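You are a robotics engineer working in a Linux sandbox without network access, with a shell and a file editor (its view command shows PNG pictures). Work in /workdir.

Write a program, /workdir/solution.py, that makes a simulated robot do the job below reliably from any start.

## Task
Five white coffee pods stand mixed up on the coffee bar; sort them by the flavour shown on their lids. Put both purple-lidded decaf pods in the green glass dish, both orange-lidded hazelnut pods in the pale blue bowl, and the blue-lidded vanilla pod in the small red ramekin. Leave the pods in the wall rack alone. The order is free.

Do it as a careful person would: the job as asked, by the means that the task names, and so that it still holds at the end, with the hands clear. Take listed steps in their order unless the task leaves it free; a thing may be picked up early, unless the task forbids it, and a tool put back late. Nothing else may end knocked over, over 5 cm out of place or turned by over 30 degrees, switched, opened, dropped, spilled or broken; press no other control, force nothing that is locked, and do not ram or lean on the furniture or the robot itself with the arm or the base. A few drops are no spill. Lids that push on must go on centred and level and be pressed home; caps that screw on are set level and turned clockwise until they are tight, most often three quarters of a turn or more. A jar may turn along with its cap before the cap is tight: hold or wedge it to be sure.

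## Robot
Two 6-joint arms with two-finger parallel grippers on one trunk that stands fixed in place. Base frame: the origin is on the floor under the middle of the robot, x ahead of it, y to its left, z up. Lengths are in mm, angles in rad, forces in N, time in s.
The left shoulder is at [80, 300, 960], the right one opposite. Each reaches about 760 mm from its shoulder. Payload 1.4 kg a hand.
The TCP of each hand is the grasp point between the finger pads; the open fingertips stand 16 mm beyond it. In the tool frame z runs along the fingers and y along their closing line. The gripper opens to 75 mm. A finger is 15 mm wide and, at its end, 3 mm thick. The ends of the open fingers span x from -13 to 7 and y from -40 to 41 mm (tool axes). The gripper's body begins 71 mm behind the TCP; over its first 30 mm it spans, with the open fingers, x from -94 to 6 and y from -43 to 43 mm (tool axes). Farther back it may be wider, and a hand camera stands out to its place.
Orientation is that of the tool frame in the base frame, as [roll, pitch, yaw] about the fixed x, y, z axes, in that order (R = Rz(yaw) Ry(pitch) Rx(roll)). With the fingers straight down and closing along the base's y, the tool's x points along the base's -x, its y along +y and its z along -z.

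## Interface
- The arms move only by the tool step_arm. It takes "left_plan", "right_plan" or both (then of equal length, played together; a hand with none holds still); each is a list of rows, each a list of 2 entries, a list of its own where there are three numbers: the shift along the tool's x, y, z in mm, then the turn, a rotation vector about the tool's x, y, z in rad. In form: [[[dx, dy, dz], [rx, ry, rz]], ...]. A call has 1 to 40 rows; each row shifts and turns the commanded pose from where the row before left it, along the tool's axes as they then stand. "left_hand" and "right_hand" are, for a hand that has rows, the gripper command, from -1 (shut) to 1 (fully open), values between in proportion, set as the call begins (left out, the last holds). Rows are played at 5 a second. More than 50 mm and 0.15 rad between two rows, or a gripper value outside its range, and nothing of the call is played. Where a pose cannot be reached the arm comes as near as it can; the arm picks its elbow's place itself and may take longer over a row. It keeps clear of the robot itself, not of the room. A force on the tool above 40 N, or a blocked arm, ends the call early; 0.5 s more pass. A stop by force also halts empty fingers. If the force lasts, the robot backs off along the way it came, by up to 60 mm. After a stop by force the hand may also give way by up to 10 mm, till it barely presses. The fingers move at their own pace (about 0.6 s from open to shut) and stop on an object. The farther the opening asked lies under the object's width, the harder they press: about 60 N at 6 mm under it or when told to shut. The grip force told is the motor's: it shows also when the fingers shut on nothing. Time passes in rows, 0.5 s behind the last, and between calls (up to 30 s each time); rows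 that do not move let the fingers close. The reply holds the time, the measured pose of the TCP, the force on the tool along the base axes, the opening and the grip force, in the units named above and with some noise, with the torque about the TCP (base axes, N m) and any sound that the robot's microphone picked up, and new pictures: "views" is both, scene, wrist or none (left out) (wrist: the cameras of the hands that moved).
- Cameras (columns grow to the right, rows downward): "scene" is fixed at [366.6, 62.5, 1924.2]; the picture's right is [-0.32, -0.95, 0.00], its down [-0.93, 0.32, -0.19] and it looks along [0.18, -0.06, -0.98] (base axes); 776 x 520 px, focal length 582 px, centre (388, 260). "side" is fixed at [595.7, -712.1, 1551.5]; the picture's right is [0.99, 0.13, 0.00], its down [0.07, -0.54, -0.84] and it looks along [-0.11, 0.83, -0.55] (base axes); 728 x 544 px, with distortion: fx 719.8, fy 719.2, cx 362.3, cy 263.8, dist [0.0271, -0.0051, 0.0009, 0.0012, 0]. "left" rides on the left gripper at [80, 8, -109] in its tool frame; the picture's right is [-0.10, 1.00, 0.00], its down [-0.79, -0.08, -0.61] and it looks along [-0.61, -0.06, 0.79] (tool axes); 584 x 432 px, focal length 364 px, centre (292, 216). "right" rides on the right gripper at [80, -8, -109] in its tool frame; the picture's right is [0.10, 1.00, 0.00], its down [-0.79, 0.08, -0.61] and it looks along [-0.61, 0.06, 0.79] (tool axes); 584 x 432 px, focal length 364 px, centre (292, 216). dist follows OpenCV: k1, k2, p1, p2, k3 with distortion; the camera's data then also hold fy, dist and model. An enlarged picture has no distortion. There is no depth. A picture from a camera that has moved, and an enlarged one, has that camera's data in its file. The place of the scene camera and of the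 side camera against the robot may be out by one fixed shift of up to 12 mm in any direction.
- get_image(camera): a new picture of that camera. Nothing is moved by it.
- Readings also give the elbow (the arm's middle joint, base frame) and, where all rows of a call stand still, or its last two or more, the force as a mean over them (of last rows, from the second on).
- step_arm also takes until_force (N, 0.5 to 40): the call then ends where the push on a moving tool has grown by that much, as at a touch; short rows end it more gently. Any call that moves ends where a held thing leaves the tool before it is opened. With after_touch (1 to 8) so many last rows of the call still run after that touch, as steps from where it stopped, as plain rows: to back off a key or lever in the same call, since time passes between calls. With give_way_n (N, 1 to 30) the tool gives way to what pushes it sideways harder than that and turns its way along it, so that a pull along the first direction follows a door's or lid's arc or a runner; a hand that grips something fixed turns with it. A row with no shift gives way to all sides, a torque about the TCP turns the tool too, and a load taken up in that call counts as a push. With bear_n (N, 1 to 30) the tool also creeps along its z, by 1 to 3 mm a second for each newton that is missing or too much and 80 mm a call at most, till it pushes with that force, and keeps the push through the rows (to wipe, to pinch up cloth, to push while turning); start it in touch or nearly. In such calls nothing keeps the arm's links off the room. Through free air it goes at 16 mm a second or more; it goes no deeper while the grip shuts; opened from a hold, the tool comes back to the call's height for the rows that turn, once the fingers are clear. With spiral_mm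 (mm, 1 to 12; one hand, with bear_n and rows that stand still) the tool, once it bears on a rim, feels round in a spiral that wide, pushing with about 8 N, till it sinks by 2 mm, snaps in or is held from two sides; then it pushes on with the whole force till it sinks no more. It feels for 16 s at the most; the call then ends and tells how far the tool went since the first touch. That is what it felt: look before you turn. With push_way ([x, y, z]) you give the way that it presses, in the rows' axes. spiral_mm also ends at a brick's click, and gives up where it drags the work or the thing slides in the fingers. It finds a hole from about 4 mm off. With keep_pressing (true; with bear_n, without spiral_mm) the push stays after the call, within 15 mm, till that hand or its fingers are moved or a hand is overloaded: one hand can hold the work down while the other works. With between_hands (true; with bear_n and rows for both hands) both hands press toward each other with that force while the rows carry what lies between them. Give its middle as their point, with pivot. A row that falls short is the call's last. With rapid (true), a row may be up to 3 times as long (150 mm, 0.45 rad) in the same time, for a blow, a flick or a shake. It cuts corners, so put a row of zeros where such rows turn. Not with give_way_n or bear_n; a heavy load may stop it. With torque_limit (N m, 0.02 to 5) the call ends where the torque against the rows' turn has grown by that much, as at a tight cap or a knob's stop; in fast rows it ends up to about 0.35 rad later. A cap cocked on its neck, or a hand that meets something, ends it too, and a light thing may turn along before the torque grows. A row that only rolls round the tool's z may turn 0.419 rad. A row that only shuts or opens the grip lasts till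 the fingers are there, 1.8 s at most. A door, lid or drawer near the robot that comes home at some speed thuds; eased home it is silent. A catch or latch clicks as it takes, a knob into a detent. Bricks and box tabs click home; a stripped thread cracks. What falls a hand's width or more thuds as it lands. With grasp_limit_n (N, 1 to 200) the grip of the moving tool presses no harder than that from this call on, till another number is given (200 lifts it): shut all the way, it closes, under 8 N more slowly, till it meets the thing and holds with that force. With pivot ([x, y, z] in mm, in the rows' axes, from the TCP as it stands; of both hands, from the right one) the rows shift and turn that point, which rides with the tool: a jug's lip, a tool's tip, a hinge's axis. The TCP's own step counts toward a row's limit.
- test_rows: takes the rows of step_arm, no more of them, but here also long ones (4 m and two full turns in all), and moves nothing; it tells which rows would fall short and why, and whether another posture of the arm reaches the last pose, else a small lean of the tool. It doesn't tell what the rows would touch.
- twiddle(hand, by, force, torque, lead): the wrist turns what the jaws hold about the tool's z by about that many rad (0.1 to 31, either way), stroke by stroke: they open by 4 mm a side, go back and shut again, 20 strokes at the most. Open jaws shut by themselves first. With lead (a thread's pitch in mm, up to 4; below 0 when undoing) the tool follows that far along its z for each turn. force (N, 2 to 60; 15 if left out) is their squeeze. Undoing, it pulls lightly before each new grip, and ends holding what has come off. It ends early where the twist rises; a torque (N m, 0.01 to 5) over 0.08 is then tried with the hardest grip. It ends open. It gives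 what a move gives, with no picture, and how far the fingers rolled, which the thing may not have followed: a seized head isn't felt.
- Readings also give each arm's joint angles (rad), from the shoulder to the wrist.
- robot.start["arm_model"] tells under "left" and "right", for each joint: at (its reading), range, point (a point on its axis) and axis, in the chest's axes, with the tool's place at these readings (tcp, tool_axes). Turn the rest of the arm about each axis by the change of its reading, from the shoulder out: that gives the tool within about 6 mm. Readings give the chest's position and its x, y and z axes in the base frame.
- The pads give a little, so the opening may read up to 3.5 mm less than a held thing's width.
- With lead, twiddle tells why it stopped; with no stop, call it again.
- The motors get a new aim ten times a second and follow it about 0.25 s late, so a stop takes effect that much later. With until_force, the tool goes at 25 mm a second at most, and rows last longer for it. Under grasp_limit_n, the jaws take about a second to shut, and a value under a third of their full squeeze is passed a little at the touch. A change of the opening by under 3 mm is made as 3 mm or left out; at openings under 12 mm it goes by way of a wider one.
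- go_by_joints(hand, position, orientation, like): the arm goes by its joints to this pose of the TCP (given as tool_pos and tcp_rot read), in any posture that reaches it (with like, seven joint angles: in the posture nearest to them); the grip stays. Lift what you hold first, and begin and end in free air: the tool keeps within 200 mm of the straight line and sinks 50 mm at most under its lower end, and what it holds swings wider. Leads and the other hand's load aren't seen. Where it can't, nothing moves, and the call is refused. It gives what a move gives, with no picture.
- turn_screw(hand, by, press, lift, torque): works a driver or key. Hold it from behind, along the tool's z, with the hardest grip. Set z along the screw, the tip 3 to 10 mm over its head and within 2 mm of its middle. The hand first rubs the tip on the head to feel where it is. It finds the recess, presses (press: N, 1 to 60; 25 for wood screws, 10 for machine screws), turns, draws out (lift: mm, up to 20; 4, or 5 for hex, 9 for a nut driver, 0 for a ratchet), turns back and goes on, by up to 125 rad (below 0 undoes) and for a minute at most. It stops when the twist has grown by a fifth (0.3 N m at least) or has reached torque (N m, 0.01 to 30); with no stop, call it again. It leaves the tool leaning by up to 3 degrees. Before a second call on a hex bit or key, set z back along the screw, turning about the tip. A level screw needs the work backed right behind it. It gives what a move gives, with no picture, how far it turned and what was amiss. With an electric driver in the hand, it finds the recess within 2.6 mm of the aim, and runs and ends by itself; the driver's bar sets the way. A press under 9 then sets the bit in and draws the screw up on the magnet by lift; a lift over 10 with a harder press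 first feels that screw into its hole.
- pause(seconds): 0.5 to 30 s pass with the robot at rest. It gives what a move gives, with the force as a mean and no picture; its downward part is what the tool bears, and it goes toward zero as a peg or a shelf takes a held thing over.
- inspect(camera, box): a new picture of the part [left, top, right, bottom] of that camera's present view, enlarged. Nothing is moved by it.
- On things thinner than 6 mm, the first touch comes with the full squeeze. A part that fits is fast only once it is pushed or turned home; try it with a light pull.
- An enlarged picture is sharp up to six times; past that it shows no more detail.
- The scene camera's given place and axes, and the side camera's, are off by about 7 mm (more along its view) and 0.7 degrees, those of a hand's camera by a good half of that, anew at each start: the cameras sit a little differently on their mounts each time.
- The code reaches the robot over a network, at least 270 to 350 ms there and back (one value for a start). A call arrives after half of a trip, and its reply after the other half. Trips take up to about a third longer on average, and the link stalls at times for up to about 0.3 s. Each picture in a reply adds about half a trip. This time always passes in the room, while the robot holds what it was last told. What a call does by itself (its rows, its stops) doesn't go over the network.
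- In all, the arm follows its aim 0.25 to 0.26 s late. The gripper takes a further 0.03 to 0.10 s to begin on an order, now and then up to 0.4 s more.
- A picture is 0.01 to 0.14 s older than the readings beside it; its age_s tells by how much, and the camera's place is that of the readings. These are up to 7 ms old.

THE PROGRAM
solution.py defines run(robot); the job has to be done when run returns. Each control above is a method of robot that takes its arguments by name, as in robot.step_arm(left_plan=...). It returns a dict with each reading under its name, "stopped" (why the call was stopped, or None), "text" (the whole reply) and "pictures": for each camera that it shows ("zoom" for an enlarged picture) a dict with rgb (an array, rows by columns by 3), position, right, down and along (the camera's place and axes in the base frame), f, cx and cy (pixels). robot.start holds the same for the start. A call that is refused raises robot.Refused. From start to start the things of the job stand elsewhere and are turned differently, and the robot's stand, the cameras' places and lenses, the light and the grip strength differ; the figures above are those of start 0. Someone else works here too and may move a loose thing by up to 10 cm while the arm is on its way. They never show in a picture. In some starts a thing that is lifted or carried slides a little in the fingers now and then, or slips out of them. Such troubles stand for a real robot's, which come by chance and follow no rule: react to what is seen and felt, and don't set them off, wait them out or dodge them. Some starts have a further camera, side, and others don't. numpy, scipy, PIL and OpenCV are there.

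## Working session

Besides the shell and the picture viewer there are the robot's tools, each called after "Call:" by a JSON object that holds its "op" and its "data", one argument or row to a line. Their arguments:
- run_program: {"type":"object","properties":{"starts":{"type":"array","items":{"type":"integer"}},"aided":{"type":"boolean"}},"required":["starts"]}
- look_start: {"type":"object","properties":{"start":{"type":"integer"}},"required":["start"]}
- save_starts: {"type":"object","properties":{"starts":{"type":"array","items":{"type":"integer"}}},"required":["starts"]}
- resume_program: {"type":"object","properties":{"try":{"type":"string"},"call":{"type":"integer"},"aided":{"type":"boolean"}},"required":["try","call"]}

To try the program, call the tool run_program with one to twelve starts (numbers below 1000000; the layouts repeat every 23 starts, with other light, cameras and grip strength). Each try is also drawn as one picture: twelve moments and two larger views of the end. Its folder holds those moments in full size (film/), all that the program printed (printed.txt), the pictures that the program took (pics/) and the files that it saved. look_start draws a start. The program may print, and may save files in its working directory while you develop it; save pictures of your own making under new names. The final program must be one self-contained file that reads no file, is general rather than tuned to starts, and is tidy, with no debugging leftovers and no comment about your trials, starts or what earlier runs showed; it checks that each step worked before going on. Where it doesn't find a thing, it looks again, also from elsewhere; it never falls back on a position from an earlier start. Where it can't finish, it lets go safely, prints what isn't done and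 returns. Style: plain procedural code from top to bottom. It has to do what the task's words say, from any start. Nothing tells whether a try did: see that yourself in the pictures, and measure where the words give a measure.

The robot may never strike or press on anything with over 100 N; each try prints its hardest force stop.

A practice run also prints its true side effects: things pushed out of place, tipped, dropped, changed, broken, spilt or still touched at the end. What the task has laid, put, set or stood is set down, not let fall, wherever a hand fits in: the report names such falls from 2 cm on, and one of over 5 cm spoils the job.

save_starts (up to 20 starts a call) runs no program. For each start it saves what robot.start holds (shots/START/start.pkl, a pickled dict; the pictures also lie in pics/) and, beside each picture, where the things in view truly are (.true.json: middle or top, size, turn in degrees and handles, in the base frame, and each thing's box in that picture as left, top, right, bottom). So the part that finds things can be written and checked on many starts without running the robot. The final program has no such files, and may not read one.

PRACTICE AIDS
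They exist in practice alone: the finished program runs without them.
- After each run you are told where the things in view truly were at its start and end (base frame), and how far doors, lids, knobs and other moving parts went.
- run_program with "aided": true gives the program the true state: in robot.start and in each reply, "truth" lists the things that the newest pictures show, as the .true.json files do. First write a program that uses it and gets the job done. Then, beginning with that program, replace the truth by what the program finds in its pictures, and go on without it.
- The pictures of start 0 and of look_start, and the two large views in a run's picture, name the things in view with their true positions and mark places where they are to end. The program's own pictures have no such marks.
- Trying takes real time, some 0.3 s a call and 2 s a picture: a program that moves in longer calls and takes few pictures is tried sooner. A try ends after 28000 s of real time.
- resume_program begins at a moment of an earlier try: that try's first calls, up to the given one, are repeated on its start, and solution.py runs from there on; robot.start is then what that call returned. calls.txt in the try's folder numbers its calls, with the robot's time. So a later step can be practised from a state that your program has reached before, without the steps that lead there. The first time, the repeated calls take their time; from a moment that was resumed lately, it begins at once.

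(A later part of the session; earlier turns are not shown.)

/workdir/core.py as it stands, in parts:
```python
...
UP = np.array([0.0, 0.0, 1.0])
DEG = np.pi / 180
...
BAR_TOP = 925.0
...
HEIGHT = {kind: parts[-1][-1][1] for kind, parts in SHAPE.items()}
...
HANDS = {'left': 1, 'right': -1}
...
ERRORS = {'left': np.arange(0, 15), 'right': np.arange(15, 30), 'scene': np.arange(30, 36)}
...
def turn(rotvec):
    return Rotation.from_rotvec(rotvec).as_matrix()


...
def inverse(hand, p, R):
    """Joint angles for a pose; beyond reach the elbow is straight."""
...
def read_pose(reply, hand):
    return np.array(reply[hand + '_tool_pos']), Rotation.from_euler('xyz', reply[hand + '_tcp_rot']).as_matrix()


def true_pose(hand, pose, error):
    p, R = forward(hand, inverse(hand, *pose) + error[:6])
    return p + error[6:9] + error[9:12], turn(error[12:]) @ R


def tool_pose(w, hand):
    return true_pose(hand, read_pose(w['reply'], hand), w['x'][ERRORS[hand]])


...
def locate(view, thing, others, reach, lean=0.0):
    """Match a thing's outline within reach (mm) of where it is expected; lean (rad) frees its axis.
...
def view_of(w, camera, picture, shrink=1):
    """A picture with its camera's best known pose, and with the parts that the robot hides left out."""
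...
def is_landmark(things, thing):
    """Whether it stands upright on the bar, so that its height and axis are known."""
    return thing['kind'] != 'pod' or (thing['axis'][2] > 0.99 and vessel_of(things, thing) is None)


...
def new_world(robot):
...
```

View /workdir/dev/out.png

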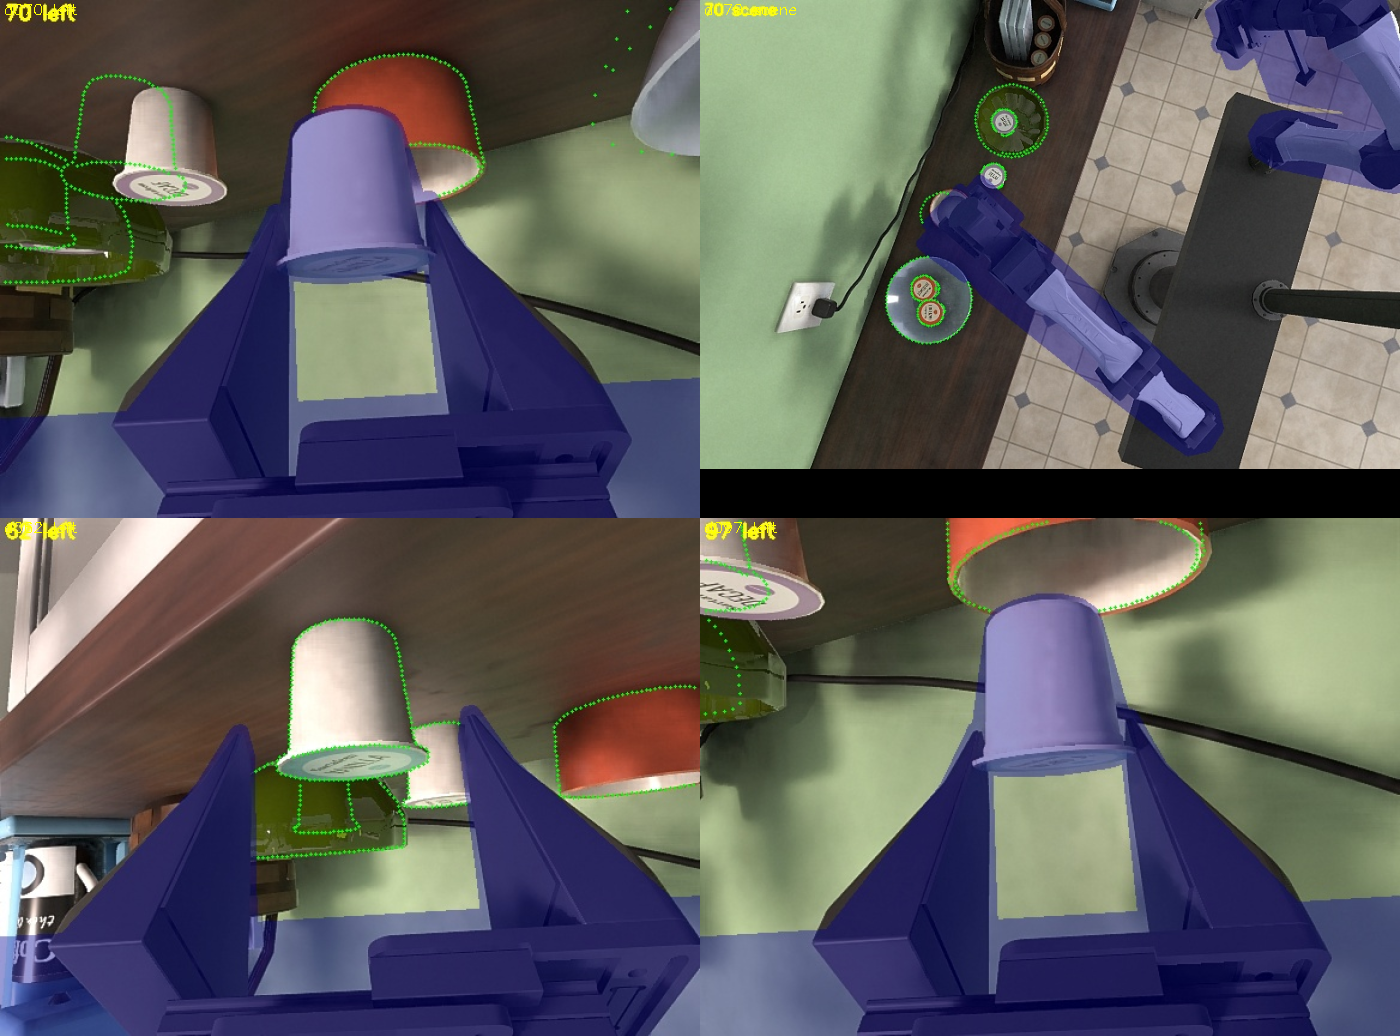

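```bash
cd /workdir && cat > dev/t_arm.py <<'EOF'
"""Collect sightings of truly known things in all hand pictures of aided runs."""
import sys,pickle,re; sys.path.insert(0,'/workdir')
import core as C, numpy as np
from core import *
K={'coffee pod':'pod','ramekin':'ramekin','cereal bowl':'bowl','candy dish':'dish'}
class Rb: pass
for d in sys.argv[1:]:
    L=pickle.load(open(d+'/log.pkl','rb')); rb=Rb(); rb.start=L[0][2]; w=new_world(rb)
    cal=[l for l in open(d+'/log.txt') if l.startswith('   cal')]
    for h,l in zip(HANDS,cal):
        a,b=re.findall(r'\[(.*?)\]',l); w['x'][ERRORS[h][:6]]=np.array(a.split(),float)*DEG; w['x'][ERRORS[h][6:9]]=np.array(b.split(),float)
    out=[]; aim={h:read_pose(L[0][2],h) for h in HANDS}; path={h:[inverse(h,*aim[h])] for h in HANDS}
    for i,(n,k,r) in enumerate(L):
        if n=='go_by_joints':
            aim[k['hand']]=(np.array(k['position']),Rotation.from_euler('xyz',k['orientation']).as_matrix())
        if n!='step_arm': continue
        h='left' if 'left_plan' in k else 'right'
        p,R=aim[h]
        for s,v in k[h+'_plan']:
            p,R=p+R@s,R@turn(v); path[h].append(inverse(h,p,R))
        aim[h]=(p,R)
        if h not in r.get('pictures',{}): continue
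        w['reply']=r; T=r['truth']; T=T if isinstance(T,list) else T['things']
        things=[]; w['held']=None
        tp,tR=tool_pose(w,h)
        for t in T:
            if t['name'] in K:
                kind=K[t['name']]; c=np.array(t['centre'],float)
                th={'kind':kind,'p':c+UP*HEIGHT[kind]/2,'axis':UP}
                if kind=='pod' and r[h+'_gripper_width']<60 and np.linalg.norm(th['p']-tp)<35:
                    w['held']=dict(kind='pod',p=np.array([-4.,0,0]),axis=UP@tR,hand=h); continue
                if kind!='pod' or c[2]<948: th['p'][2]=BAR_TOP+HEIGHT[kind]
                things.append(th)
        view=view_of(w,h,r['pictures'][h]); S=[]
        for th in things:
            if is_landmark(things,th):
                s=locate(view,th,things,20)
                s=locate(view,s,[t for t in things if t is not th],4) if s['share']>0 else s
                if s['match']>0.7 and s['share']>0.45:
                    S.append((th['kind'],th['p'],(s['p']-view['p'])@view['R'],view['R'].T@s['noise']@view['R']))
        out.append(dict(i=i,h=h,pose=read_pose(r,h),q=np.array(r[h+'_joint angles']),S=S,path=np.array(path[h]),F=r[h+'_force'],held=w['held'] is not None,t=r['t']))
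    pickle.dump((w['mount'],w['x'],out),open(d+'/sight.pkl','wb')); print(d,len(out),sum(len(o['S']) for o in out),flush=True)
EOF
(python3 dev/t_arm.py runs/011_start15 runs/011_start7 runs/011_start9 runs/011_start10 & python3 dev/t_arm.py runs/011_start4 runs/011_start12 runs/011_start13 runs/011_start14 runs/010_start4; wait)
cat > dev/t_arm2.py <<'EOF'
import sys,pickle; sys.path.insert(0,'/workdir')
from core import *
np.set_printoptions(suppress=True,precision=2,linewidth=200)
def play(path):
    s=np.zeros(6)
    for dq in np.diff(path,axis=0): s=np.clip(s+dq/0.02,-1,1)
    return s
for d in [a for a in sys.argv[1:] if a[0]!='-']:
    mount,x0,out=pickle.load(open(d+'/sight.pkl','rb'))
    for h in HANDS:
        O=[o for o in out if o['h']==h and o['S']]
        for o in O: o['s']=play(o['path'])
        def res(x,o,white=True):
            e=np.zeros(15); e[:9]=x[:9]; e[:6]=e[:6]*DEG
            if len(x)>9: e[:6]+=x[9:15]*o['s']*DEG
            p,R=true_pose(h,o['pose'],e); cp,cR=p+R@mount[h][0],R@mount[h][1]
            if white: return np.concatenate([np.linalg.cholesky(np.linalg.inv(N)).T@(seen-(P-cp)@cR) for k,P,seen,N in o['S']])
            return np.mean([cR@(seen-(P-cp)@cR) for k,P,seen,N in o['S']],0)
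        for n in (9,15):
            x=np.zeros(n); x[:6]=x0[ERRORS[h][:6]]/DEG; x[6:9]=x0[ERRORS[h][6:9]]
            f=least_squares(lambda x:np.r_[np.concatenate([res(x,o) for o in O]),x/np.r_[[5]*6,[30]*3,[2]*6][:n]],x,loss='soft_l1')
            E=np.array([res(f.x,o,False) for o in O])
            print(d[5:],h,n,'rms',np.sqrt((E**2).mean(0)),'max %.1f'%np.linalg.norm(E,axis=1).max(),f.x[:6],f.x[9:])
            if '-v' in sys.argv and n==9 and h=='left':
                for o,e in zip(O,E): print('   ',o['i'],len(o['S']),e.round(1),o['s'].round(0),(inverse(h,*o['pose'])/DEG).round(0),'H' if o['held'] else '')
EOF
python3 dev/t_arm2.py runs/011_start15 -v; python3 dev/t_arm2.py runs/011_start{4,7,9,10,12,13,14} runs/010_start4
```

```text
runs/011_start4 35 107
runs/011_start15 68 164
runs/011_start12 32 85
runs/011_start7 32 100
runs/011_start13 32 106
runs/011_start9 32 97
runs/011_start14 32 102
runs/011_start10 32 88
runs/010_start4 53 131
011_start15 left 9 rms [5.02 6.42 2.04] max 19.7 [-0.68  0.83 -3.99  8.64 -0.88  0.68] []
    6 7 [-5.6  2.9 -3.4] [-1.  1. -1.  1.  1.  1.] [-23.   6.  63.  82.  -1.  -3.] 
    11 4 [ 0.8  0.3 -1.9] [-1.  1. -0. -1.  1.  1.] [ -2. -12.  97.  49.   1.  -1.] 
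    12 4 [ 2.   1.2 -1.7] [-1.  1.  1. -1.  1.  1.] [-2. -5. 98. 40.  1. -1.] 
    13 4 [ 3.7  0.2 -2.1] [-1.  1.  1. -1.  0.  1.] [-2.  1. 98. 34.  1. -1.] 
    17 2 [ 1.9  0.1 -0.9] [-1.  0. -1.  1.  0.  1.] [-2.  2. 86. 46.  0. -1.] H
    18 2 [-2.4 -0.  -2.1] [-1.  1. -1.  1.  0.  1.] [-7. 21. 59. 53.  0. -2.] H
    43 6 [-1.7  1.4 -0.7] [-1.  1. -1. -1.  1.  1.] [-19.  -6.  92.  49.  -0.  -3.] 
    44 6 [ 1.2  0.1 -0.8] [-1.  1.  0. -1.  1.  1.] [-19.   0.  92.  41.  -0.  -2.] 
    45 5 [ 2.9 -0.4 -1.3] [-1.  1.  0. -1.  1.  1.] [-19.   5.  93.  35.  -0.  -2.] 
    50 4 [-0.6  1.7  0.3] [-1.  0. -1.  1.  1.  1.] [-19.   7.  80.  47.   0.  -2.] H
    51 2 [-0.1  1.6 -3. ] [ 1.  1. -1.  1.  1.  1.] [ 1. 12. 71. 52. 12. 12.] H
    52 1 [ 2.4  4.3 -0.6] [-1.  1. -1.  1. -1. -1.] [-2. 38. 32. 63. 10. 10.] H
    60 4 [-3.7  0.5  0.4] [-1.  1. -1. -1.  1.  1.] [-38.  12.  72.  49.  -1.  -3.] 
    61 4 [-2.1 -0.7  0.5] [-1.  1. -1. -1.  1.  1.] [-38.  18.  72.  44.  -1.  -3.] 
    62 4 [-1.6 -0.9  0.9] [-1.  1. -1. -1.  1.  1.] [-38.  24.  70.  40.  -0.  -3.] 
    69 2 [-4.4  1.2 -0.3] [-1.  1. -1.  1.  1.  1.] [-38.  25.  56.  51.  -0.  -2.] H
    70 2 [ 9.4 14.9  2.2] [ 1.  1. -1.  1.  1.  1.] [-23.  46.  23.  64.   0.  -2.] H
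    73 2 [10.1 15.3  2.2] [ 1.  1. -1.  1.  1.  1.] [-23.  46.  23.  64.   0.  -2.] H
    76 2 [ 9.7 13.8  1.9] [-0.  1. -1.  1. -1. -1.] [-23.  46.  21.  65.   0.  -1.] H
    79 2 [10.7 16.4  2. ] [ 1.  1. -1.  1. -1. -0.] [-23.  46.  20.  66.   0.  -1.] H
    89 4 [-2.7 -0.2  0.6] [-1.  1.  0. -1.  1.  1.] [-37.   6.  84.  37.  -0.  -2.] 
    90 4 [-0.5 -1.6  0.9] [-1.  1. -1. -1.  1.  1.] [-38.  13.  83.  32.  -0.  -2.] 
    91 4 [ 0.3 -2.4  0.5] [-1.  1. -1. -1.  1.  1.] [-38.  20.  79.  29.  -0.  -2.] 
    95 2 [-4.  -0.5  0.6] [-1.  0. -1.  1.  1.  1.] [-38.  21.  65.  41.  -0.  -2.] H
    96 2 [-2.   2.  -0.6] [ 1.  1. -1.  1.  1.  1.] [-24.  36.  40.  50.   0.  -2.] H
    97 1 [ 8.7 10.8  3.7] [ 1.  1. -1. -1.  1.  1.] [-23.  49.  23.  46.   0.  -2.] H
    100 2 [1.6 6.6 0.4] [ 1.  1. -1.  1. -1. -1.] [-27.  40.  33.  54. -11. -12.] H
    104 2 [0.2 4.  1.1] [-1.  1. -1.  1. -1. -1.] [-27.  40.  33.  55. -11. -12.] H
    105 1 [ 8.7 13.   3. ] [ 0.  1. -1. -1. -1.  1.] [-26.  48.  26.  43. -12. -10.] H
    108 2 [-1.   3.1 -0.6] [ 1.  1. -1.  1.  1.  1.] [-23.  37.  39.  50.   0.  -1.] H
    109 1 [ 8.2 10.5  3.7] [ 1.  1. -1. -1.  1.  1.] [-23.  49.  24.  46.   0.  -1.] H
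    118 2 [-0.8 -2.1  1.8] [-1.  1.  1. -1.  1.  1.] [-28.  24.  71.  20.  14.   7.] 
    119 2 [-0.9 -5.4  1. ] [-1.  1. -1. -1. -0.  0.] [-29.  33.  63.  19.  14.   7.] 
    120 2 [-1.4 -6.1  1.5] [-1.  1. -1. -0. -1. -0.] [-30.  41.  54.  19.  13.   6.] 
    125 1 [-4.7  4.7  5.3] [-1.  1. -1.  1. -1. -0.] [-30.  42.  40.  33.  13.   6.] H
    126 1 [-5.   0.7  4. ] [-1. -1.  1. -0. -1. -1.] [-48.  30.  56.  32. -15. -11.] H
    137 3 [-3.6  0.3  0.8] [-1.  1.  0. -1.  1.  1.] [-37.   6.  83.  38.  -1.  -3.] 
    138 3 [-0.3 -1.8  1.2] [-1.  1. -1. -1.  1.  1.] [-37.  13.  82.  32.  -1.  -3.] 
    139 2 [ 0.3 -3.3  0.4] [-1.  1. -1. -1.  1.  1.] [-37.  20.  78.  29.  -1.  -3.] 
    143 1 [-5.   0.1  1.3] [-1.  0. -1.  1.  1.  1.] [-37.  21.  65.  42.  -0.  -2.] H
    145 1 [ 8.  11.2  3.6] [ 1.  1. -1. -1.  1.  1.] [-23.  48.  24.  46.   0.  -2.] H
    148 1 [-2.1  2.6 -1. ] [ 1.  1. -1.  1.  1.  1.] [-23.  37.  39.  50.   0.  -2.] H
    149 1 [ 8.9 11.2  3.3] [ 1.  1. -1. -1.  1.  1.] [-23.  48.  24.  46.  -0.  -1.] H
    152 1 [-4.   0.4  0.3] [-1.  1. -1.  1. -1. -1.] [-23.  37.  39.  50.   0.  -1.] H
    156 1 [-1.6  2.9 -1.4] [ 1.  1. -1.  1. -0. -0.] [-23.  37.  39.  50.   0.  -2.] H
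    157 1 [ 9.2 12.3  3.8] [ 1.  1. -1. -1. -0. -0.] [-23.  49.  23.  47.   0.  -1.] H
    166 3 [-3.4  0.7  0.9] [-1.  1.  0. -1.  1.  1.] [-37.   6.  83.  38.  -0.  -3.] 
    167 3 [-0.1 -1.2  1.1] [-1.  1. -1. -1.  1.  1.] [-37.  14.  81.  32.  -0.  -3.] 
    168 2 [ 8.5 -4.7 -2. ] [-1.  1. -1. -1.  1.  1.] [-37.  20.  78.  29.  -0.  -3.] 
    172 1 [-5.  -0.3  1.3] [-1.  1. -1.  1.  1.  1.] [-37.  21.  65.  41.  -0.  -2.] H
    173 1 [-1.3  3.3 -0.7] [ 1.  1. -1.  1.  1.  1.] [-23.  38.  38.  51.   0.  -2.] H
    174 1 [ 8.1 11.   3.3] [ 1.  1. -1. -1.  1.  1.] [-23.  48.  25.  45.   0.  -1.] H
    177 1 [-2.   2.7 -0.8] [ 1.  1. -1.  1.  1.  1.] [-23.  37.  39.  50.   0.  -2.] H
    181 1 [-3.3  1.5  0.9] [-1.  1. -1.  1. -1. -1.] [-23.  38.  38.  51.   1.  -1.] H
    182 1 [ 9.4 12.1  3.4] [-1.  1. -1. -1. -1. -1.] [-23.  48.  24.  46.   0.  -1.] H
011_start15 left 15 rms [3.76 4.5  1.56] max 16.8 [ 0.16  2.14 -4.28  7.61  0.82  2.33] [-0.68 -0.35 -0.06 -0.33 -0.95 -0.59]
011_start15 right 9 rms [1.15 1.04 0.75] max 3.4 [ 0.06  0.05  1.16 -0.13  0.1  -1.3 ] []
011_start15 right 15 rms [0.46 0.53 0.31] max 1.1 [-0.37  0.52  0.57  0.16 -1.77 -2.22] [-0.19 -0.19  0.02 -0.05 -1.59 -0.54]
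011_start4 left 9 rms [2.82 0.73 1.67] max 8.3 [-0.44  0.61  0.2  -5.29  0.38 -1.02] []
011_start4 left 15 rms [2.82 0.61 1.68] max 8.6 [-0.44  0.55  0.1  -5.11  0.5  -0.19] [-0.1  -0.01 -0.02 -0.04 -0.06 -0.83]
011_start4 right 9 rms [1.48 3.18 0.9 ] max 8.1 [-0.96  0.89  0.24  1.1  -2.22 -3.95] []
011_start4 right 15 rms [1.5  1.47 0.86] max 6.2 [-1.03  1.04  0.78  0.39 -2.97 -4.34] [-0.26 -0.   -0.    0.05 -0.63 -0.16]
011_start7 left 9 rms [1.68 1.81 1.16] max 5.1 [-0.26  0.56  1.01 -0.69 -0.61  1.8 ] []
011_start7 left 15 rms [1.27 1.27 1.01] max 4.5 [-0.12  0.7   0.4  -0.26  0.37  2.64] [-0.18 -0.07 -0.01 -0.04 -0.83 -0.71]
011_start7 right 9 rms [1.98 1.65 0.53] max 5.3 [-0.04  0.63  0.42  0.53 -0.46  4.77] []
011_start7 right 15 rms [1.23 0.97 0.42] max 2.7 [-0.1   0.69  0.03  0.79 -0.87  2.05] [-0.18 -0.05 -0.02 -0.06 -0.37 -2.6 ]
011_start9 left 9 rms [1.21 1.45 1.1 ] max 4.1 [-0.17  0.49  0.96 -2.48 -0.68 -2.13] []
011_start9 left 15 rms [1.07 0.84 1.05] max 2.9 [-0.02  0.49  0.95 -2.55  0.27 -0.72] [-0.17  0.02 -0.01  0.04 -0.7  -1.23]
011_start9 right 9 rms [1.26 2.29 0.51] max 5.0 [ 0.4   0.54 -0.13  0.37  1.73  1.14] []
011_start9 right 15 rms [0.72 1.26 0.4 ] max 3.2 [ 0.52  0.71 -0.22  0.29  1.36  0.07] [-0.18 -0.03  0.01 -0.03 -0.37 -1.12]
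011_start10 left 9 rms [1.13 1.75 1.77] max 5.3 [ 0.64  0.85  1.03 -4.85  0.75 -4.74] []
011_start10 left 15 rms [1.1  1.37 1.56] max 5.0 [ 0.64  0.83  0.83 -4.68  0.76 -3.76] [-0.13  0.05 -0.01 -0.02 -0.   -0.98]
011_start10 right 9 rms [1.26 2.11 0.85] max 5.2 [-0.49  0.51  1.17  0.06 -0.87 -0.23] []
011_start10 right 15 rms [0.98 0.98 0.73] max 2.8 [-0.52  0.6   1.08  0.05 -1.41 -1.57] [-0.2  -0.03 -0.04 -0.03 -0.49 -1.29]
011_start12 left 9 rms [0.46 1.25 0.95] max 4.4 [-0.51  0.6   0.13 -2.8  -2.26  0.16] []
011_start12 left 15 rms [0.44 0.51 0.93] max 2.3 [-0.63  0.58  0.11 -2.77 -2.17  0.5 ] [-0.19 -0.   -0.01  0.   -0.07 -0.34]
011_start12 right 9 rms [1.16 2.45 0.71] max 5.8 [-0.69  1.16  0.01  1.03 -1.36 -1.95] []
011_start12 right 15 rms [0.9  1.38 0.53] max 2.6 [-0.65  1.34 -0.12  0.95 -1.73 -2.55] [-0.2  -0.06 -0.01 -0.02 -0.37 -0.52]
011_start13 left 9 rms [0.89 1.28 0.82] max 2.9 [-0.58 -0.2   1.15  2.72 -0.75 -0.06] []
011_start13 left 15 rms [0.68 0.92 0.47] max 2.3 [-0.52 -0.02  1.29  2.38 -0.03  0.53] [-0.19 -0.05  0.    0.05 -0.58 -0.39]
011_start13 right 9 rms [1.68 1.62 1.39] max 5.8 [0.29 0.84 0.04 0.74 0.27 1.39] []
011_start13 right 15 rms [1.36 0.85 1.28] max 5.0 [0.18 0.9  0.06 0.53 0.49 0.38] [-0.21 -0.01 -0.03 -0.05  0.42 -0.92]
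011_start14 left 9 rms [1.36 1.88 0.9 ] max 5.4 [ 0.28  0.47  0.92 -1.64  1.34  2.08] []
011_start14 left 15 rms [1.4  1.7  0.89] max 5.3 [ 0.36  0.34  1.01 -1.71  1.85  1.97] [-0.12 -0.02 -0.07 -0.04 -0.43  0.31]
011_start14 right 9 rms [1.24 2.18 0.54] max 5.1 [ 0.15  0.53  0.13 -1.82  1.28  0.58] []
011_start14 right 15 rms [0.88 1.62 0.45] max 5.1 [ 0.03  0.68  0.27 -2.22  0.85  0.18] [-0.18 -0.03 -0.03 -0.01 -0.37 -0.16]
010_start4 left 9 rms [1.72 1.75 0.48] max 6.0 [-0.35  0.46  0.01 -4.91  0.46 -0.89] []
010_start4 left 15 rms [1.44 1.33 0.52] max 5.7 [-0.19  0.43 -0.04 -4.81  0.6  -0.73] [-0.13 -0.02 -0.   -0.03 -0.05 -0.02]
010_start4 right 9 rms [1.55 2.94 0.87] max 8.3 [-0.85  1.    0.19  1.06 -2.25 -3.96] []
010_start4 right 15 rms [1.53 1.55 0.82] max 6.6 [-1.06  1.2   0.37  0.63 -3.55 -5.22] [-0.24 -0.04 -0.04 -0.01 -1.17 -1.05]
```

```bash
cd /workdir && cat > dev/t_arm3.py <<'EOF'
import sys,pickle; sys.path.insert(0,'/workdir')
from core import *
np.set_printoptions(suppress=True,precision=2,linewidth=200)
d='runs/011_start15'; h='left'
L=pickle.load(open(d+'/log.pkl','rb'))
for i in (62,69,70,96,97,100,105):
    r=L[i][2]; q=np.array(r[h+'_joint angles']); mine=inverse(h,*read_pose(r,h))
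    print(i,(q/DEG).round(1),(mine/DEG).round(1),r['chest position'],np.array(r['chest axes']).ravel(),r[h+'_elbow'],r['pictures'][h]['age_s'] if 'age_s' in r['pictures'][h] else '',r[h+'_wrist_torque'])
print(L[70][2]['text'][:1500])
EOF
python3 dev/t_arm3.py; grep -n "cal" runs/011_start15/log.txt; sed -n '/^ *6[89]/,/^ *71/p' runs/011_start15/calls.txt | cut -c1-200 | head
```

```text
62 [37.9 23.5  0.  83.6 26.3 90.5  2.6] [-37.8  23.5  69.9  40.1  -0.5  -2.6] [0.1, 0.0, 960.0] [1. 0. 0. 0. 1. 0. 0. 0. 1.] [159.0, 223.0, 1202.1] 0.017 [0.01, 0.06, 0.01]
69 [37.8 25.   0.  69.9 37.6 90.1  2.4] [-37.8  25.   56.2  51.4  -0.2  -2.4] [0.1, 0.0, 960.0] [1. 0. 0. 0. 1. 0. 0. 0. 1.] [164.0, 218.8, 1198.9] 0.038 [-0.08, -0.09, -0.01]
70 [23.3 45.9  0.  36.6 50.3 89.7  1.6] [-23.3  45.7  23.2  63.9   0.3  -1.6] [0.1, 0.0, 960.0] [1. 0. 0. 0. 1. 0. 0. 0. 1.] [251.9, 217.0, 1143.9] 0.032 [0.05, 0.09, -0.05]
96 [23.5 36.5  0.  53.8 36.  89.9  1.6] [-23.5  36.5  40.   49.7   0.2  -1.6] [0.1, 0.0, 960.0] [1. 0. 0. 0. 1. 0. 0. 0. 1.] [221.7, 229.0, 1172.1] 0.018 [-0.06, -0.07, -0.01]
97 [22.9 48.6  0.  37.3 32.5 89.8  1.6] [-22.9  48.7  23.5  46.3   0.2  -1.5] [0.1, 0.0, 960.0] [1. 0. 0. 0. 1. 0. 0. 0. 1.] [261.0, 215.1, 1134.0] 0.042 [0.1, 0.09, -0.04]
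100 [ 27.2  40.4   0.   47.   40.2 101.3  12.1] [-27.2  40.4  33.3  53.9 -11.2 -12. ] [0.1, 0.0, 960.0] [1. 0. 0. 0. 1. 0. 0. 0. 1.] [230.1, 213.1, 1160.9] 0.026 [-0.05, -0.06, -0.08]
105 [ 25.7  47.8   0.   40.   29.8 101.8   9.6] [-25.7  47.7  26.4  43.5 -11.8  -9.6] [0.1, 0.0, 960.0] [1. 0. 0. 0. 1. 0. 0. 0. 1.] [254.0, 206.9, 1137.1] 0.028 [-0.03, 0.05, 0.0]
t: 179.8
left_tool_pos: [601.8, 64.2, 1039.8]
left_tcp_rot: [-3.107, 0.824, 2.775]
left_force: [7.3, -3.8, 3.8]
left_wrist_torque: [0.05, 0.09, -0.05]
left_gripper_width: 48.2
left_grasp_force: 15.2
left_joint angles: [0.407, 0.801, 0.0, 0.639, 0.878, 1.566, 0.028]
left_elbow: [251.9, 217.0, 1143.9]
right_tool_pos: [252.3, -423.0, 1085.7]
right_tcp_rot: [3.126, 0.636, 2.59]
right_force: [1.2, -0.1, 0.5]
right_wrist_torque: [0.0, 0.01, -0.04]
right_gripper_width: 61.0
right_grasp_force: 0.1
right_joint angles: [-0.59, -0.49, 0.0, 1.84, 1.159, 1.532, -0.031]
right_elbow: [-27.1, -242.2, 1192.8]
left joints allow a turn about the tool's z of: [2.094, -1.92]
chest position: [0.1, 0.0, 960.0]
chest axes: [[1.0, 0.0, 0.0], [0.0, 1.0, 0.0], [0.0, 0.0, 1.0]]
17:   cal {'left': True, 'right': False} [-0.2  0.   0.   4.5 -0.8  1.2] [15.6 -1.7 -2.6]
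21:   cal {'left': True, 'right': True} [ 0.1 -0.1 -0.   1.   0.1 -0.9] [ 2.6 -0.9 -0.7]
68 173.8 s step_arm
69 176.0 s step_arm
70 179.8 s step_arm
71 184.1 s step_arm
```

```bash
cd /workdir && python3 - <<'EOF'
import pickle,cv2,numpy as np
L=pickle.load(open('runs/011_start15/log.pkl','rb'))
ims=[]
for i in (96,97,70):
    a=L[i][2]['pictures']['left']['rgb']; b=L[i][2]['pictures']['scene']['rgb'][130:380,190:470]
    b=cv2.resize(b,(584,521),interpolation=cv2.INTER_CUBIC)
    ims.append(np.vstack([a,b]))
cv2.imwrite('dev/out.png',np.hstack(ims)[...,::-1])
EOF
```

```text
(no output)
```

View /workdir/dev/out.png

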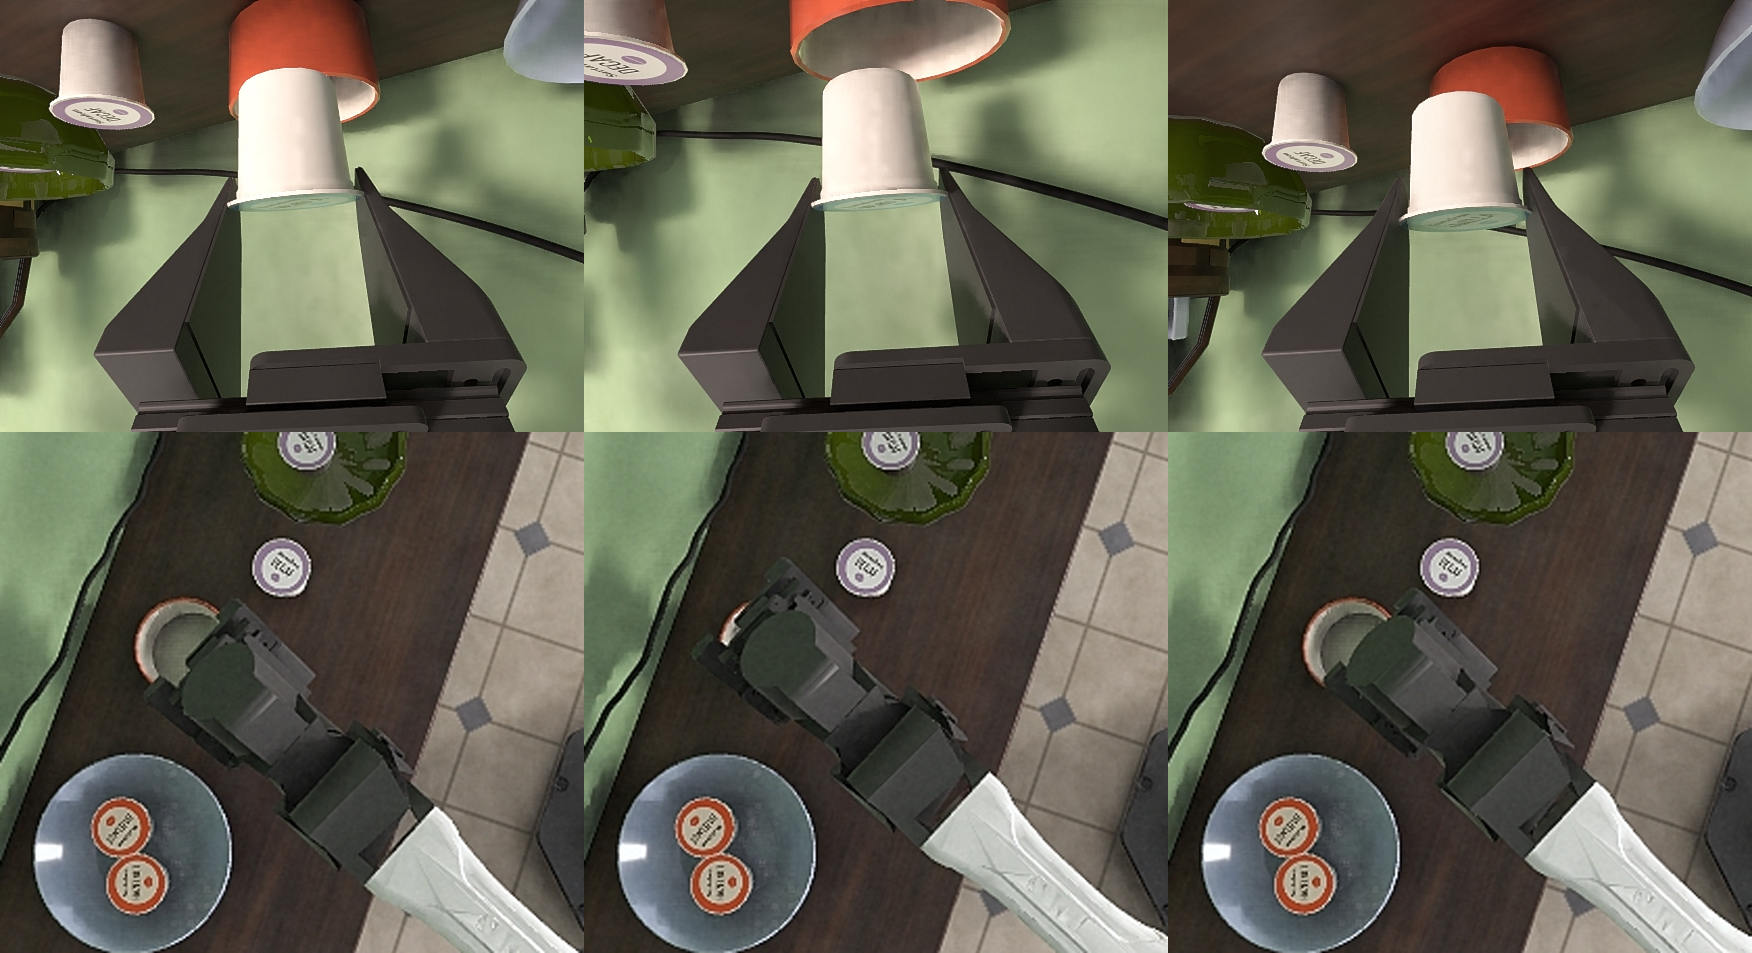

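```bash
cd /workdir && cat > dev/t_arm4.py <<'EOF'
import sys,pickle; sys.path.insert(0,'/workdir')
from core import *
np.set_printoptions(suppress=True,precision=1,linewidth=200,floatmode='fixed')
d,h=sys.argv[1:3]
mount,x0,out=pickle.load(open(d+'/sight.pkl','rb'))
last=int(sys.argv[3]) if len(sys.argv)>3 else 999
for o in out:
    if o['h']!=h or not o['S'] or o['i']>last: continue
    p,R=o['pose']; e0=x0[ERRORS[h]]; p1,R1=true_pose(h,o['pose'],e0)
    def res(x):
        pp,RR=p1+x[:3],turn(x[3:]*DEG)@R1; cp,cR=pp+RR@mount[h][0],RR@mount[h][1]
        return np.r_[np.concatenate([np.linalg.cholesky(np.linalg.inv(N)).T@(seen-(P-cp)@cR) for k,P,seen,N in o['S']]),x[:3]/30,x[3:]/1.5]
    f=least_squares(res,np.zeros(6)); q=inverse(h,p,R); B=turn(q[0]*UP)
    pt,Rt=p1+f.x[:3],turn(f.x[3:]*DEG)@R1
    print(o['i'],len(o['S']),'q',(q/DEG).round(0).astype(int),'true-read',(pt-p)@B,Rotation.from_matrix(Rt@R.T).as_rotvec()@B/DEG,' vs model',f.x[:3]@B,f.x[3:]@B,'cost %.1f'%f.cost,'H' if o['held'] else '')
EOF
python3 dev/t_arm4.py runs/011_start15 left 126; echo;  python3 dev/t_arm4.py runs/011_start4 left
```

```text
6 7 q [-23   6  63  82  -1  -3] true-read [-3.4  7.5 -8.3] [ 1.4  4.8 -0.7]  vs model [ 0.1  1.0 -0.6] [0.2 0.3 0.2] cost 0.2 
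11 4 q [ -2 -12  97  49   1  -1] true-read [ -0.8   1.5 -13.8] [ 1.3  4.8 -0.3]  vs model [-0.4  0.7 -0.6] [-0.1  0.3  0.2] cost 0.1 
12 4 q [-2 -5 98 40  1 -1] true-read [ -0.2   1.4 -14.3] [ 1.2  4.8 -0.5]  vs model [-0.0  0.6 -0.8] [-0.2  0.3  0.0] cost 0.1 
13 4 q [-2  1 98 34  1 -1] true-read [ -0.4   1.7 -13.9] [ 1.2  4.8 -0.4]  vs model [-0.2  1.0 -0.5] [-0.2  0.4  0.1] cost 0.3 
17 2 q [-2  2 86 46  0 -1] true-read [ -1.0   1.4 -14.3] [ 1.5  4.7 -0.5]  vs model [-0.6  0.6 -1.1] [0.1 0.2 0.0] cost 0.2 H
18 2 q [-7 21 59 53  0 -2] true-read [ -0.3   2.8 -15.5] [ 1.5  4.5 -0.5]  vs model [-0.1  1.1 -2.0] [0.1 0.0 0.0] cost 0.0 H
43 6 q [-19  -6  92  49   0  -3] true-read [ -1.4   7.1 -14.6] [ 1.5  5.0 -0.4]  vs model [-0.7  1.6 -1.4] [0.1 0.4 0.1] cost 0.5 
44 6 q [-19   0  92  41   0  -2] true-read [ -1.2   7.2 -14.9] [ 1.5  4.9 -0.5]  vs model [-0.6  1.8 -1.5] [ 0.1  0.4 -0.0] cost 0.5 
45 5 q [-19   5  93  35   0  -2] true-read [ -1.2   6.5 -14.8] [ 1.5  5.0 -0.5]  vs model [-0.6  1.2 -1.4] [ 0.1  0.5 -0.0] cost 0.6 
50 4 q [-19   7  80  47   0  -2] true-read [ -0.8   5.6 -15.9] [ 1.5  4.9 -0.6]  vs model [-0.1  0.4 -2.7] [ 0.1  0.4 -0.1] cost 0.4 H
51 2 q [ 1 12 71 52 12 12] true-read [ -0.9  -1.1 -14.2] [ 1.5  4.3 -0.6]  vs model [-0.9 -0.7 -1.0] [ 0.1  0.0 -0.1] cost 0.0 H
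52 1 q [-2 38 32 63 10 10] true-read [ -6.9  -4.0 -17.8] [ 1.4  4.3 -0.6]  vs model [-7.1 -4.1 -4.2] [ 0.0  0.0 -0.1] cost 0.0 H
60 4 q [-38  12  72  49  -1  -3] true-read [ -3.5  12.8 -17.2] [ 1.7  5.2 -0.5]  vs model [-1.0  2.9 -3.8] [0.2 0.6 0.0] cost 0.4 
61 4 q [-38  18  72  44  -1  -3] true-read [ -4.2  13.0 -16.9] [ 1.7  5.3 -0.5]  vs model [-1.6  3.2 -3.6] [ 0.3  0.8 -0.0] cost 0.5 
62 4 q [-38  24  70  40   0  -3] true-read [ -4.3  12.8 -17.2] [ 1.7  5.5 -0.6]  vs model [-1.7  3.1 -3.9] [ 0.2  0.9 -0.1] cost 0.8 
69 2 q [-38  25  56  51   0  -2] true-read [ -3.3  12.5 -19.0] [ 1.4  4.5 -0.7]  vs model [-0.9  2.8 -5.5] [-0.0  0.0 -0.2] cost 0.1 H
70 2 q [-23  46  23  64   0  -2] true-read [-10.5 -10.5 -21.8] [ 1.5  4.5 -1.2]  vs model [ -9.7 -16.3  -8.3] [ 0.0  0.0 -0.7] cost 0.5 H
73 2 q [-23  46  23  64   0  -2] true-read [-11.0 -11.0 -22.0] [ 1.5  4.5 -1.2]  vs model [-10.3 -16.9  -8.4] [ 0.0  0.0 -0.7] cost 0.5 H
76 2 q [-23  46  21  65   0  -1] true-read [-11.5  -9.4 -21.9] [ 1.4  4.5 -1.2]  vs model [-10.8 -15.2  -8.2] [-0.1  0.1 -0.8] cost 0.5 H
79 2 q [-23  46  20  66   0  -1] true-read [-11.7 -12.3 -22.0] [ 1.5  4.5 -1.3]  vs model [-10.9 -18.1  -8.5] [ 0.0  0.0 -0.8] cost 0.6 H
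89 4 q [-37   6  84  37   0  -2] true-read [ -2.2  12.6 -18.9] [ 1.8  5.2 -0.3]  vs model [-1.1  2.8 -3.8] [0.3 0.7 0.0] cost 0.4 
90 4 q [-38  13  83  32   0  -2] true-read [ -2.6  12.8 -19.2] [ 1.8  5.3 -0.4]  vs model [-1.2  3.0 -4.3] [ 0.4  0.8 -0.0] cost 0.6 
91 4 q [-38  20  79  29   0  -2] true-read [ -2.7  12.9 -19.6] [ 1.6  5.1 -0.4]  vs model [-1.4  3.2 -4.7] [ 0.2  0.6 -0.1] cost 0.5 
95 2 q [-38  21  65  41   0  -2] true-read [ -2.5  13.4 -21.1] [ 1.3  4.5 -0.6]  vs model [-1.3  3.8 -6.0] [-0.1  0.0 -0.3] cost 0.2 H
96 2 q [-24  36  40  50   0  -2] true-read [ -1.7   5.2 -19.9] [ 1.6  4.5 -0.5]  vs model [-2.2 -0.7 -4.7] [ 0.2 -0.0 -0.2] cost 0.0 H
97 1 q [-23  49  23  46   0  -2] true-read [ -7.2  -7.9 -27.2] [ 1.4  4.5 -0.1]  vs model [ -9.6 -13.4 -10.1] [-0.0  0.0 -0.0] cost 0.2 H
100 2 q [-27  40  33  54 -11 -12] true-read [ -4.3   0.6 -20.7] [ 1.6  4.7 -0.7]  vs model [-3.9 -6.2 -6.1] [ 0.2  0.0 -0.3] cost 0.1 H
104 2 q [-27  40  33  55 -11 -12] true-read [ -4.5   3.5 -21.3] [ 1.5  4.8 -0.7]  vs model [-4.2 -3.2 -6.7] [ 0.1  0.0 -0.3] cost 0.1 H
105 1 q [-26  48  26  43 -12 -10] true-read [ -5.2  -9.4 -26.1] [ 1.4  4.8 -0.1]  vs model [ -7.3 -15.6  -9.2] [-0.0  0.0 -0.0] cost 0.2 H
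108 2 q [-23  37  39  50   0  -1] true-read [ -2.3   3.7 -19.8] [ 1.6  4.5 -0.6]  vs model [-2.8 -2.0 -4.6] [ 0.2 -0.0 -0.3] cost 0.1 H
109 1 q [-23  49  24  46   0  -1] true-read [ -6.9  -7.5 -26.9] [ 1.4  4.5 -0.1]  vs model [ -9.2 -12.9 -10.0] [-0.0  0.0 -0.0] cost 0.2 H
118 2 q [-28  24  71  20  14   7] true-read [  3.1   9.1 -22.2] [2.4 4.7 0.1]  vs model [-0.4  2.2 -4.5] [1.0 0.5 0.1] cost 0.5 
119 2 q [-29  33  63  19  14   7] true-read [  1.7  10.8 -22.7] [1.9 4.7 0.7]  vs model [-1.6  3.6 -5.0] [0.5 0.5 0.7] cost 0.5 
120 2 q [-30  41  54  19  13   6] true-read [  1.3  12.2 -23.6] [1.9 4.7 0.6]  vs model [-2.1  4.8 -5.7] [0.5 0.4 0.6] cost 0.4 
125 1 q [-30  42  40  33  13   6] true-read [  5.7   5.6 -28.7] [ 1.5  4.3 -0.0]  vs model [  2.4  -1.7 -10.9] [0.0 0.0 0.0] cost 0.1 H
126 1 q [-48  30  56  32 -15 -11] true-read [ -0.3  14.2 -27.1] [ 1.4  4.9 -0.1]  vs model [  0.5   2.7 -10.2] [-0.0  0.1  0.0] cost 0.1 H

6 8 q [-21  12  55  85  -1  -1] true-read [-2.9 -5.7  9.5] [-1.1 -4.7  0.3]  vs model [-5.8 -3.7  0.8] [-0.2 -0.3 -0.7] cost 2.1 
26 6 q [-16  -1  97  34   0   1] true-read [-7.9 -3.6 16.0] [-0.9 -4.6 -0.0]  vs model [-7.3 -3.1  1.3] [ 0.1 -0.2 -0.6] cost 1.1 
27 5 q [-16   8  95  28  -1   1] true-read [-7.8 -4.1 15.5] [-0.7 -4.4  0.2]  vs model [-7.5 -3.6  1.1] [ 0.4 -0.0 -0.4] cost 3.7 
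28 4 q [-16  15  91  25  -1   1] true-read [-7.2 -4.3 14.6] [-1.1 -4.4  0.1]  vs model [-6.9 -4.1  0.1] [-0.0 -0.0 -0.5] cost 3.6 
32 4 q [-16  15  79  37  -1   1] true-read [-7.4 -5.2 14.9] [-0.9 -4.4 -0.1]  vs model [-7.1 -4.9  0.5] [ 0.2  0.0 -0.8] cost 0.3 H
33 2 q [-14  29  57  45   0   1] true-read [-8.9 -5.8 14.4] [-1.1 -4.4 -0.1]  vs model [-8.3 -6.4 -0.5] [-0.0  0.0 -0.7] cost 0.2 H
43 2 q [-1 32 46 65 -1  0] true-read [-5.1  1.6 12.4] [-1.0 -4.4  0.3]  vs model [-7.1 -2.2  0.9] [-0.1 -0.0 -0.5] cost 0.1 
44 1 q [-1 39 42 62 -1  0] true-read [-4.4  1.4 11.4] [-0.9 -4.4  0.8]  vs model [-6.4 -2.5 -0.3] [-0.0  0.0 -0.0] cost 0.0 
45 1 q [-1 45 36 61 -1  0] true-read [-1.4  0.6  9.3] [-0.9 -4.4  0.8]  vs model [-3.4 -3.4 -2.4] [-0.0  0.0 -0.0] cost 0.0 
84 2 q [-1 31 46 65 -1  0] true-read [-5.1  1.5 12.3] [-1.1 -4.4  0.3]  vs model [-7.0 -2.3  0.7] [-0.1 -0.0 -0.5] cost 0.1 
85 1 q [-1 39 42 62 -1  0] true-read [-4.7  1.0 11.5] [-0.9 -4.4  0.8]  vs model [-6.8 -2.9 -0.1] [-0.0  0.0 -0.0] cost 0.0 
86 1 q [-1 45 37 61 -1  0] true-read [-2.0  0.6  9.5] [-0.9 -4.4  0.8]  vs model [-4.1 -3.5 -2.1] [-0.0  0.0 -0.0] cost 0.0 
94 2 q [-14  26  55  62  -1   1] true-read [-5.4 -3.6 11.9] [-0.9 -4.4  0.3]  vs model [-7.2 -4.0  0.6] [-0.0  0.0 -0.6] cost 0.2 H
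95 1 q [-14  46  26  61  -1   1] true-read [ 0.2 -4.4  7.8] [-1.0 -4.4  0.6]  vs model [ 0.4 -5.4 -6.6] [-0.0  0.0 -0.0] cost 0.0 H
```

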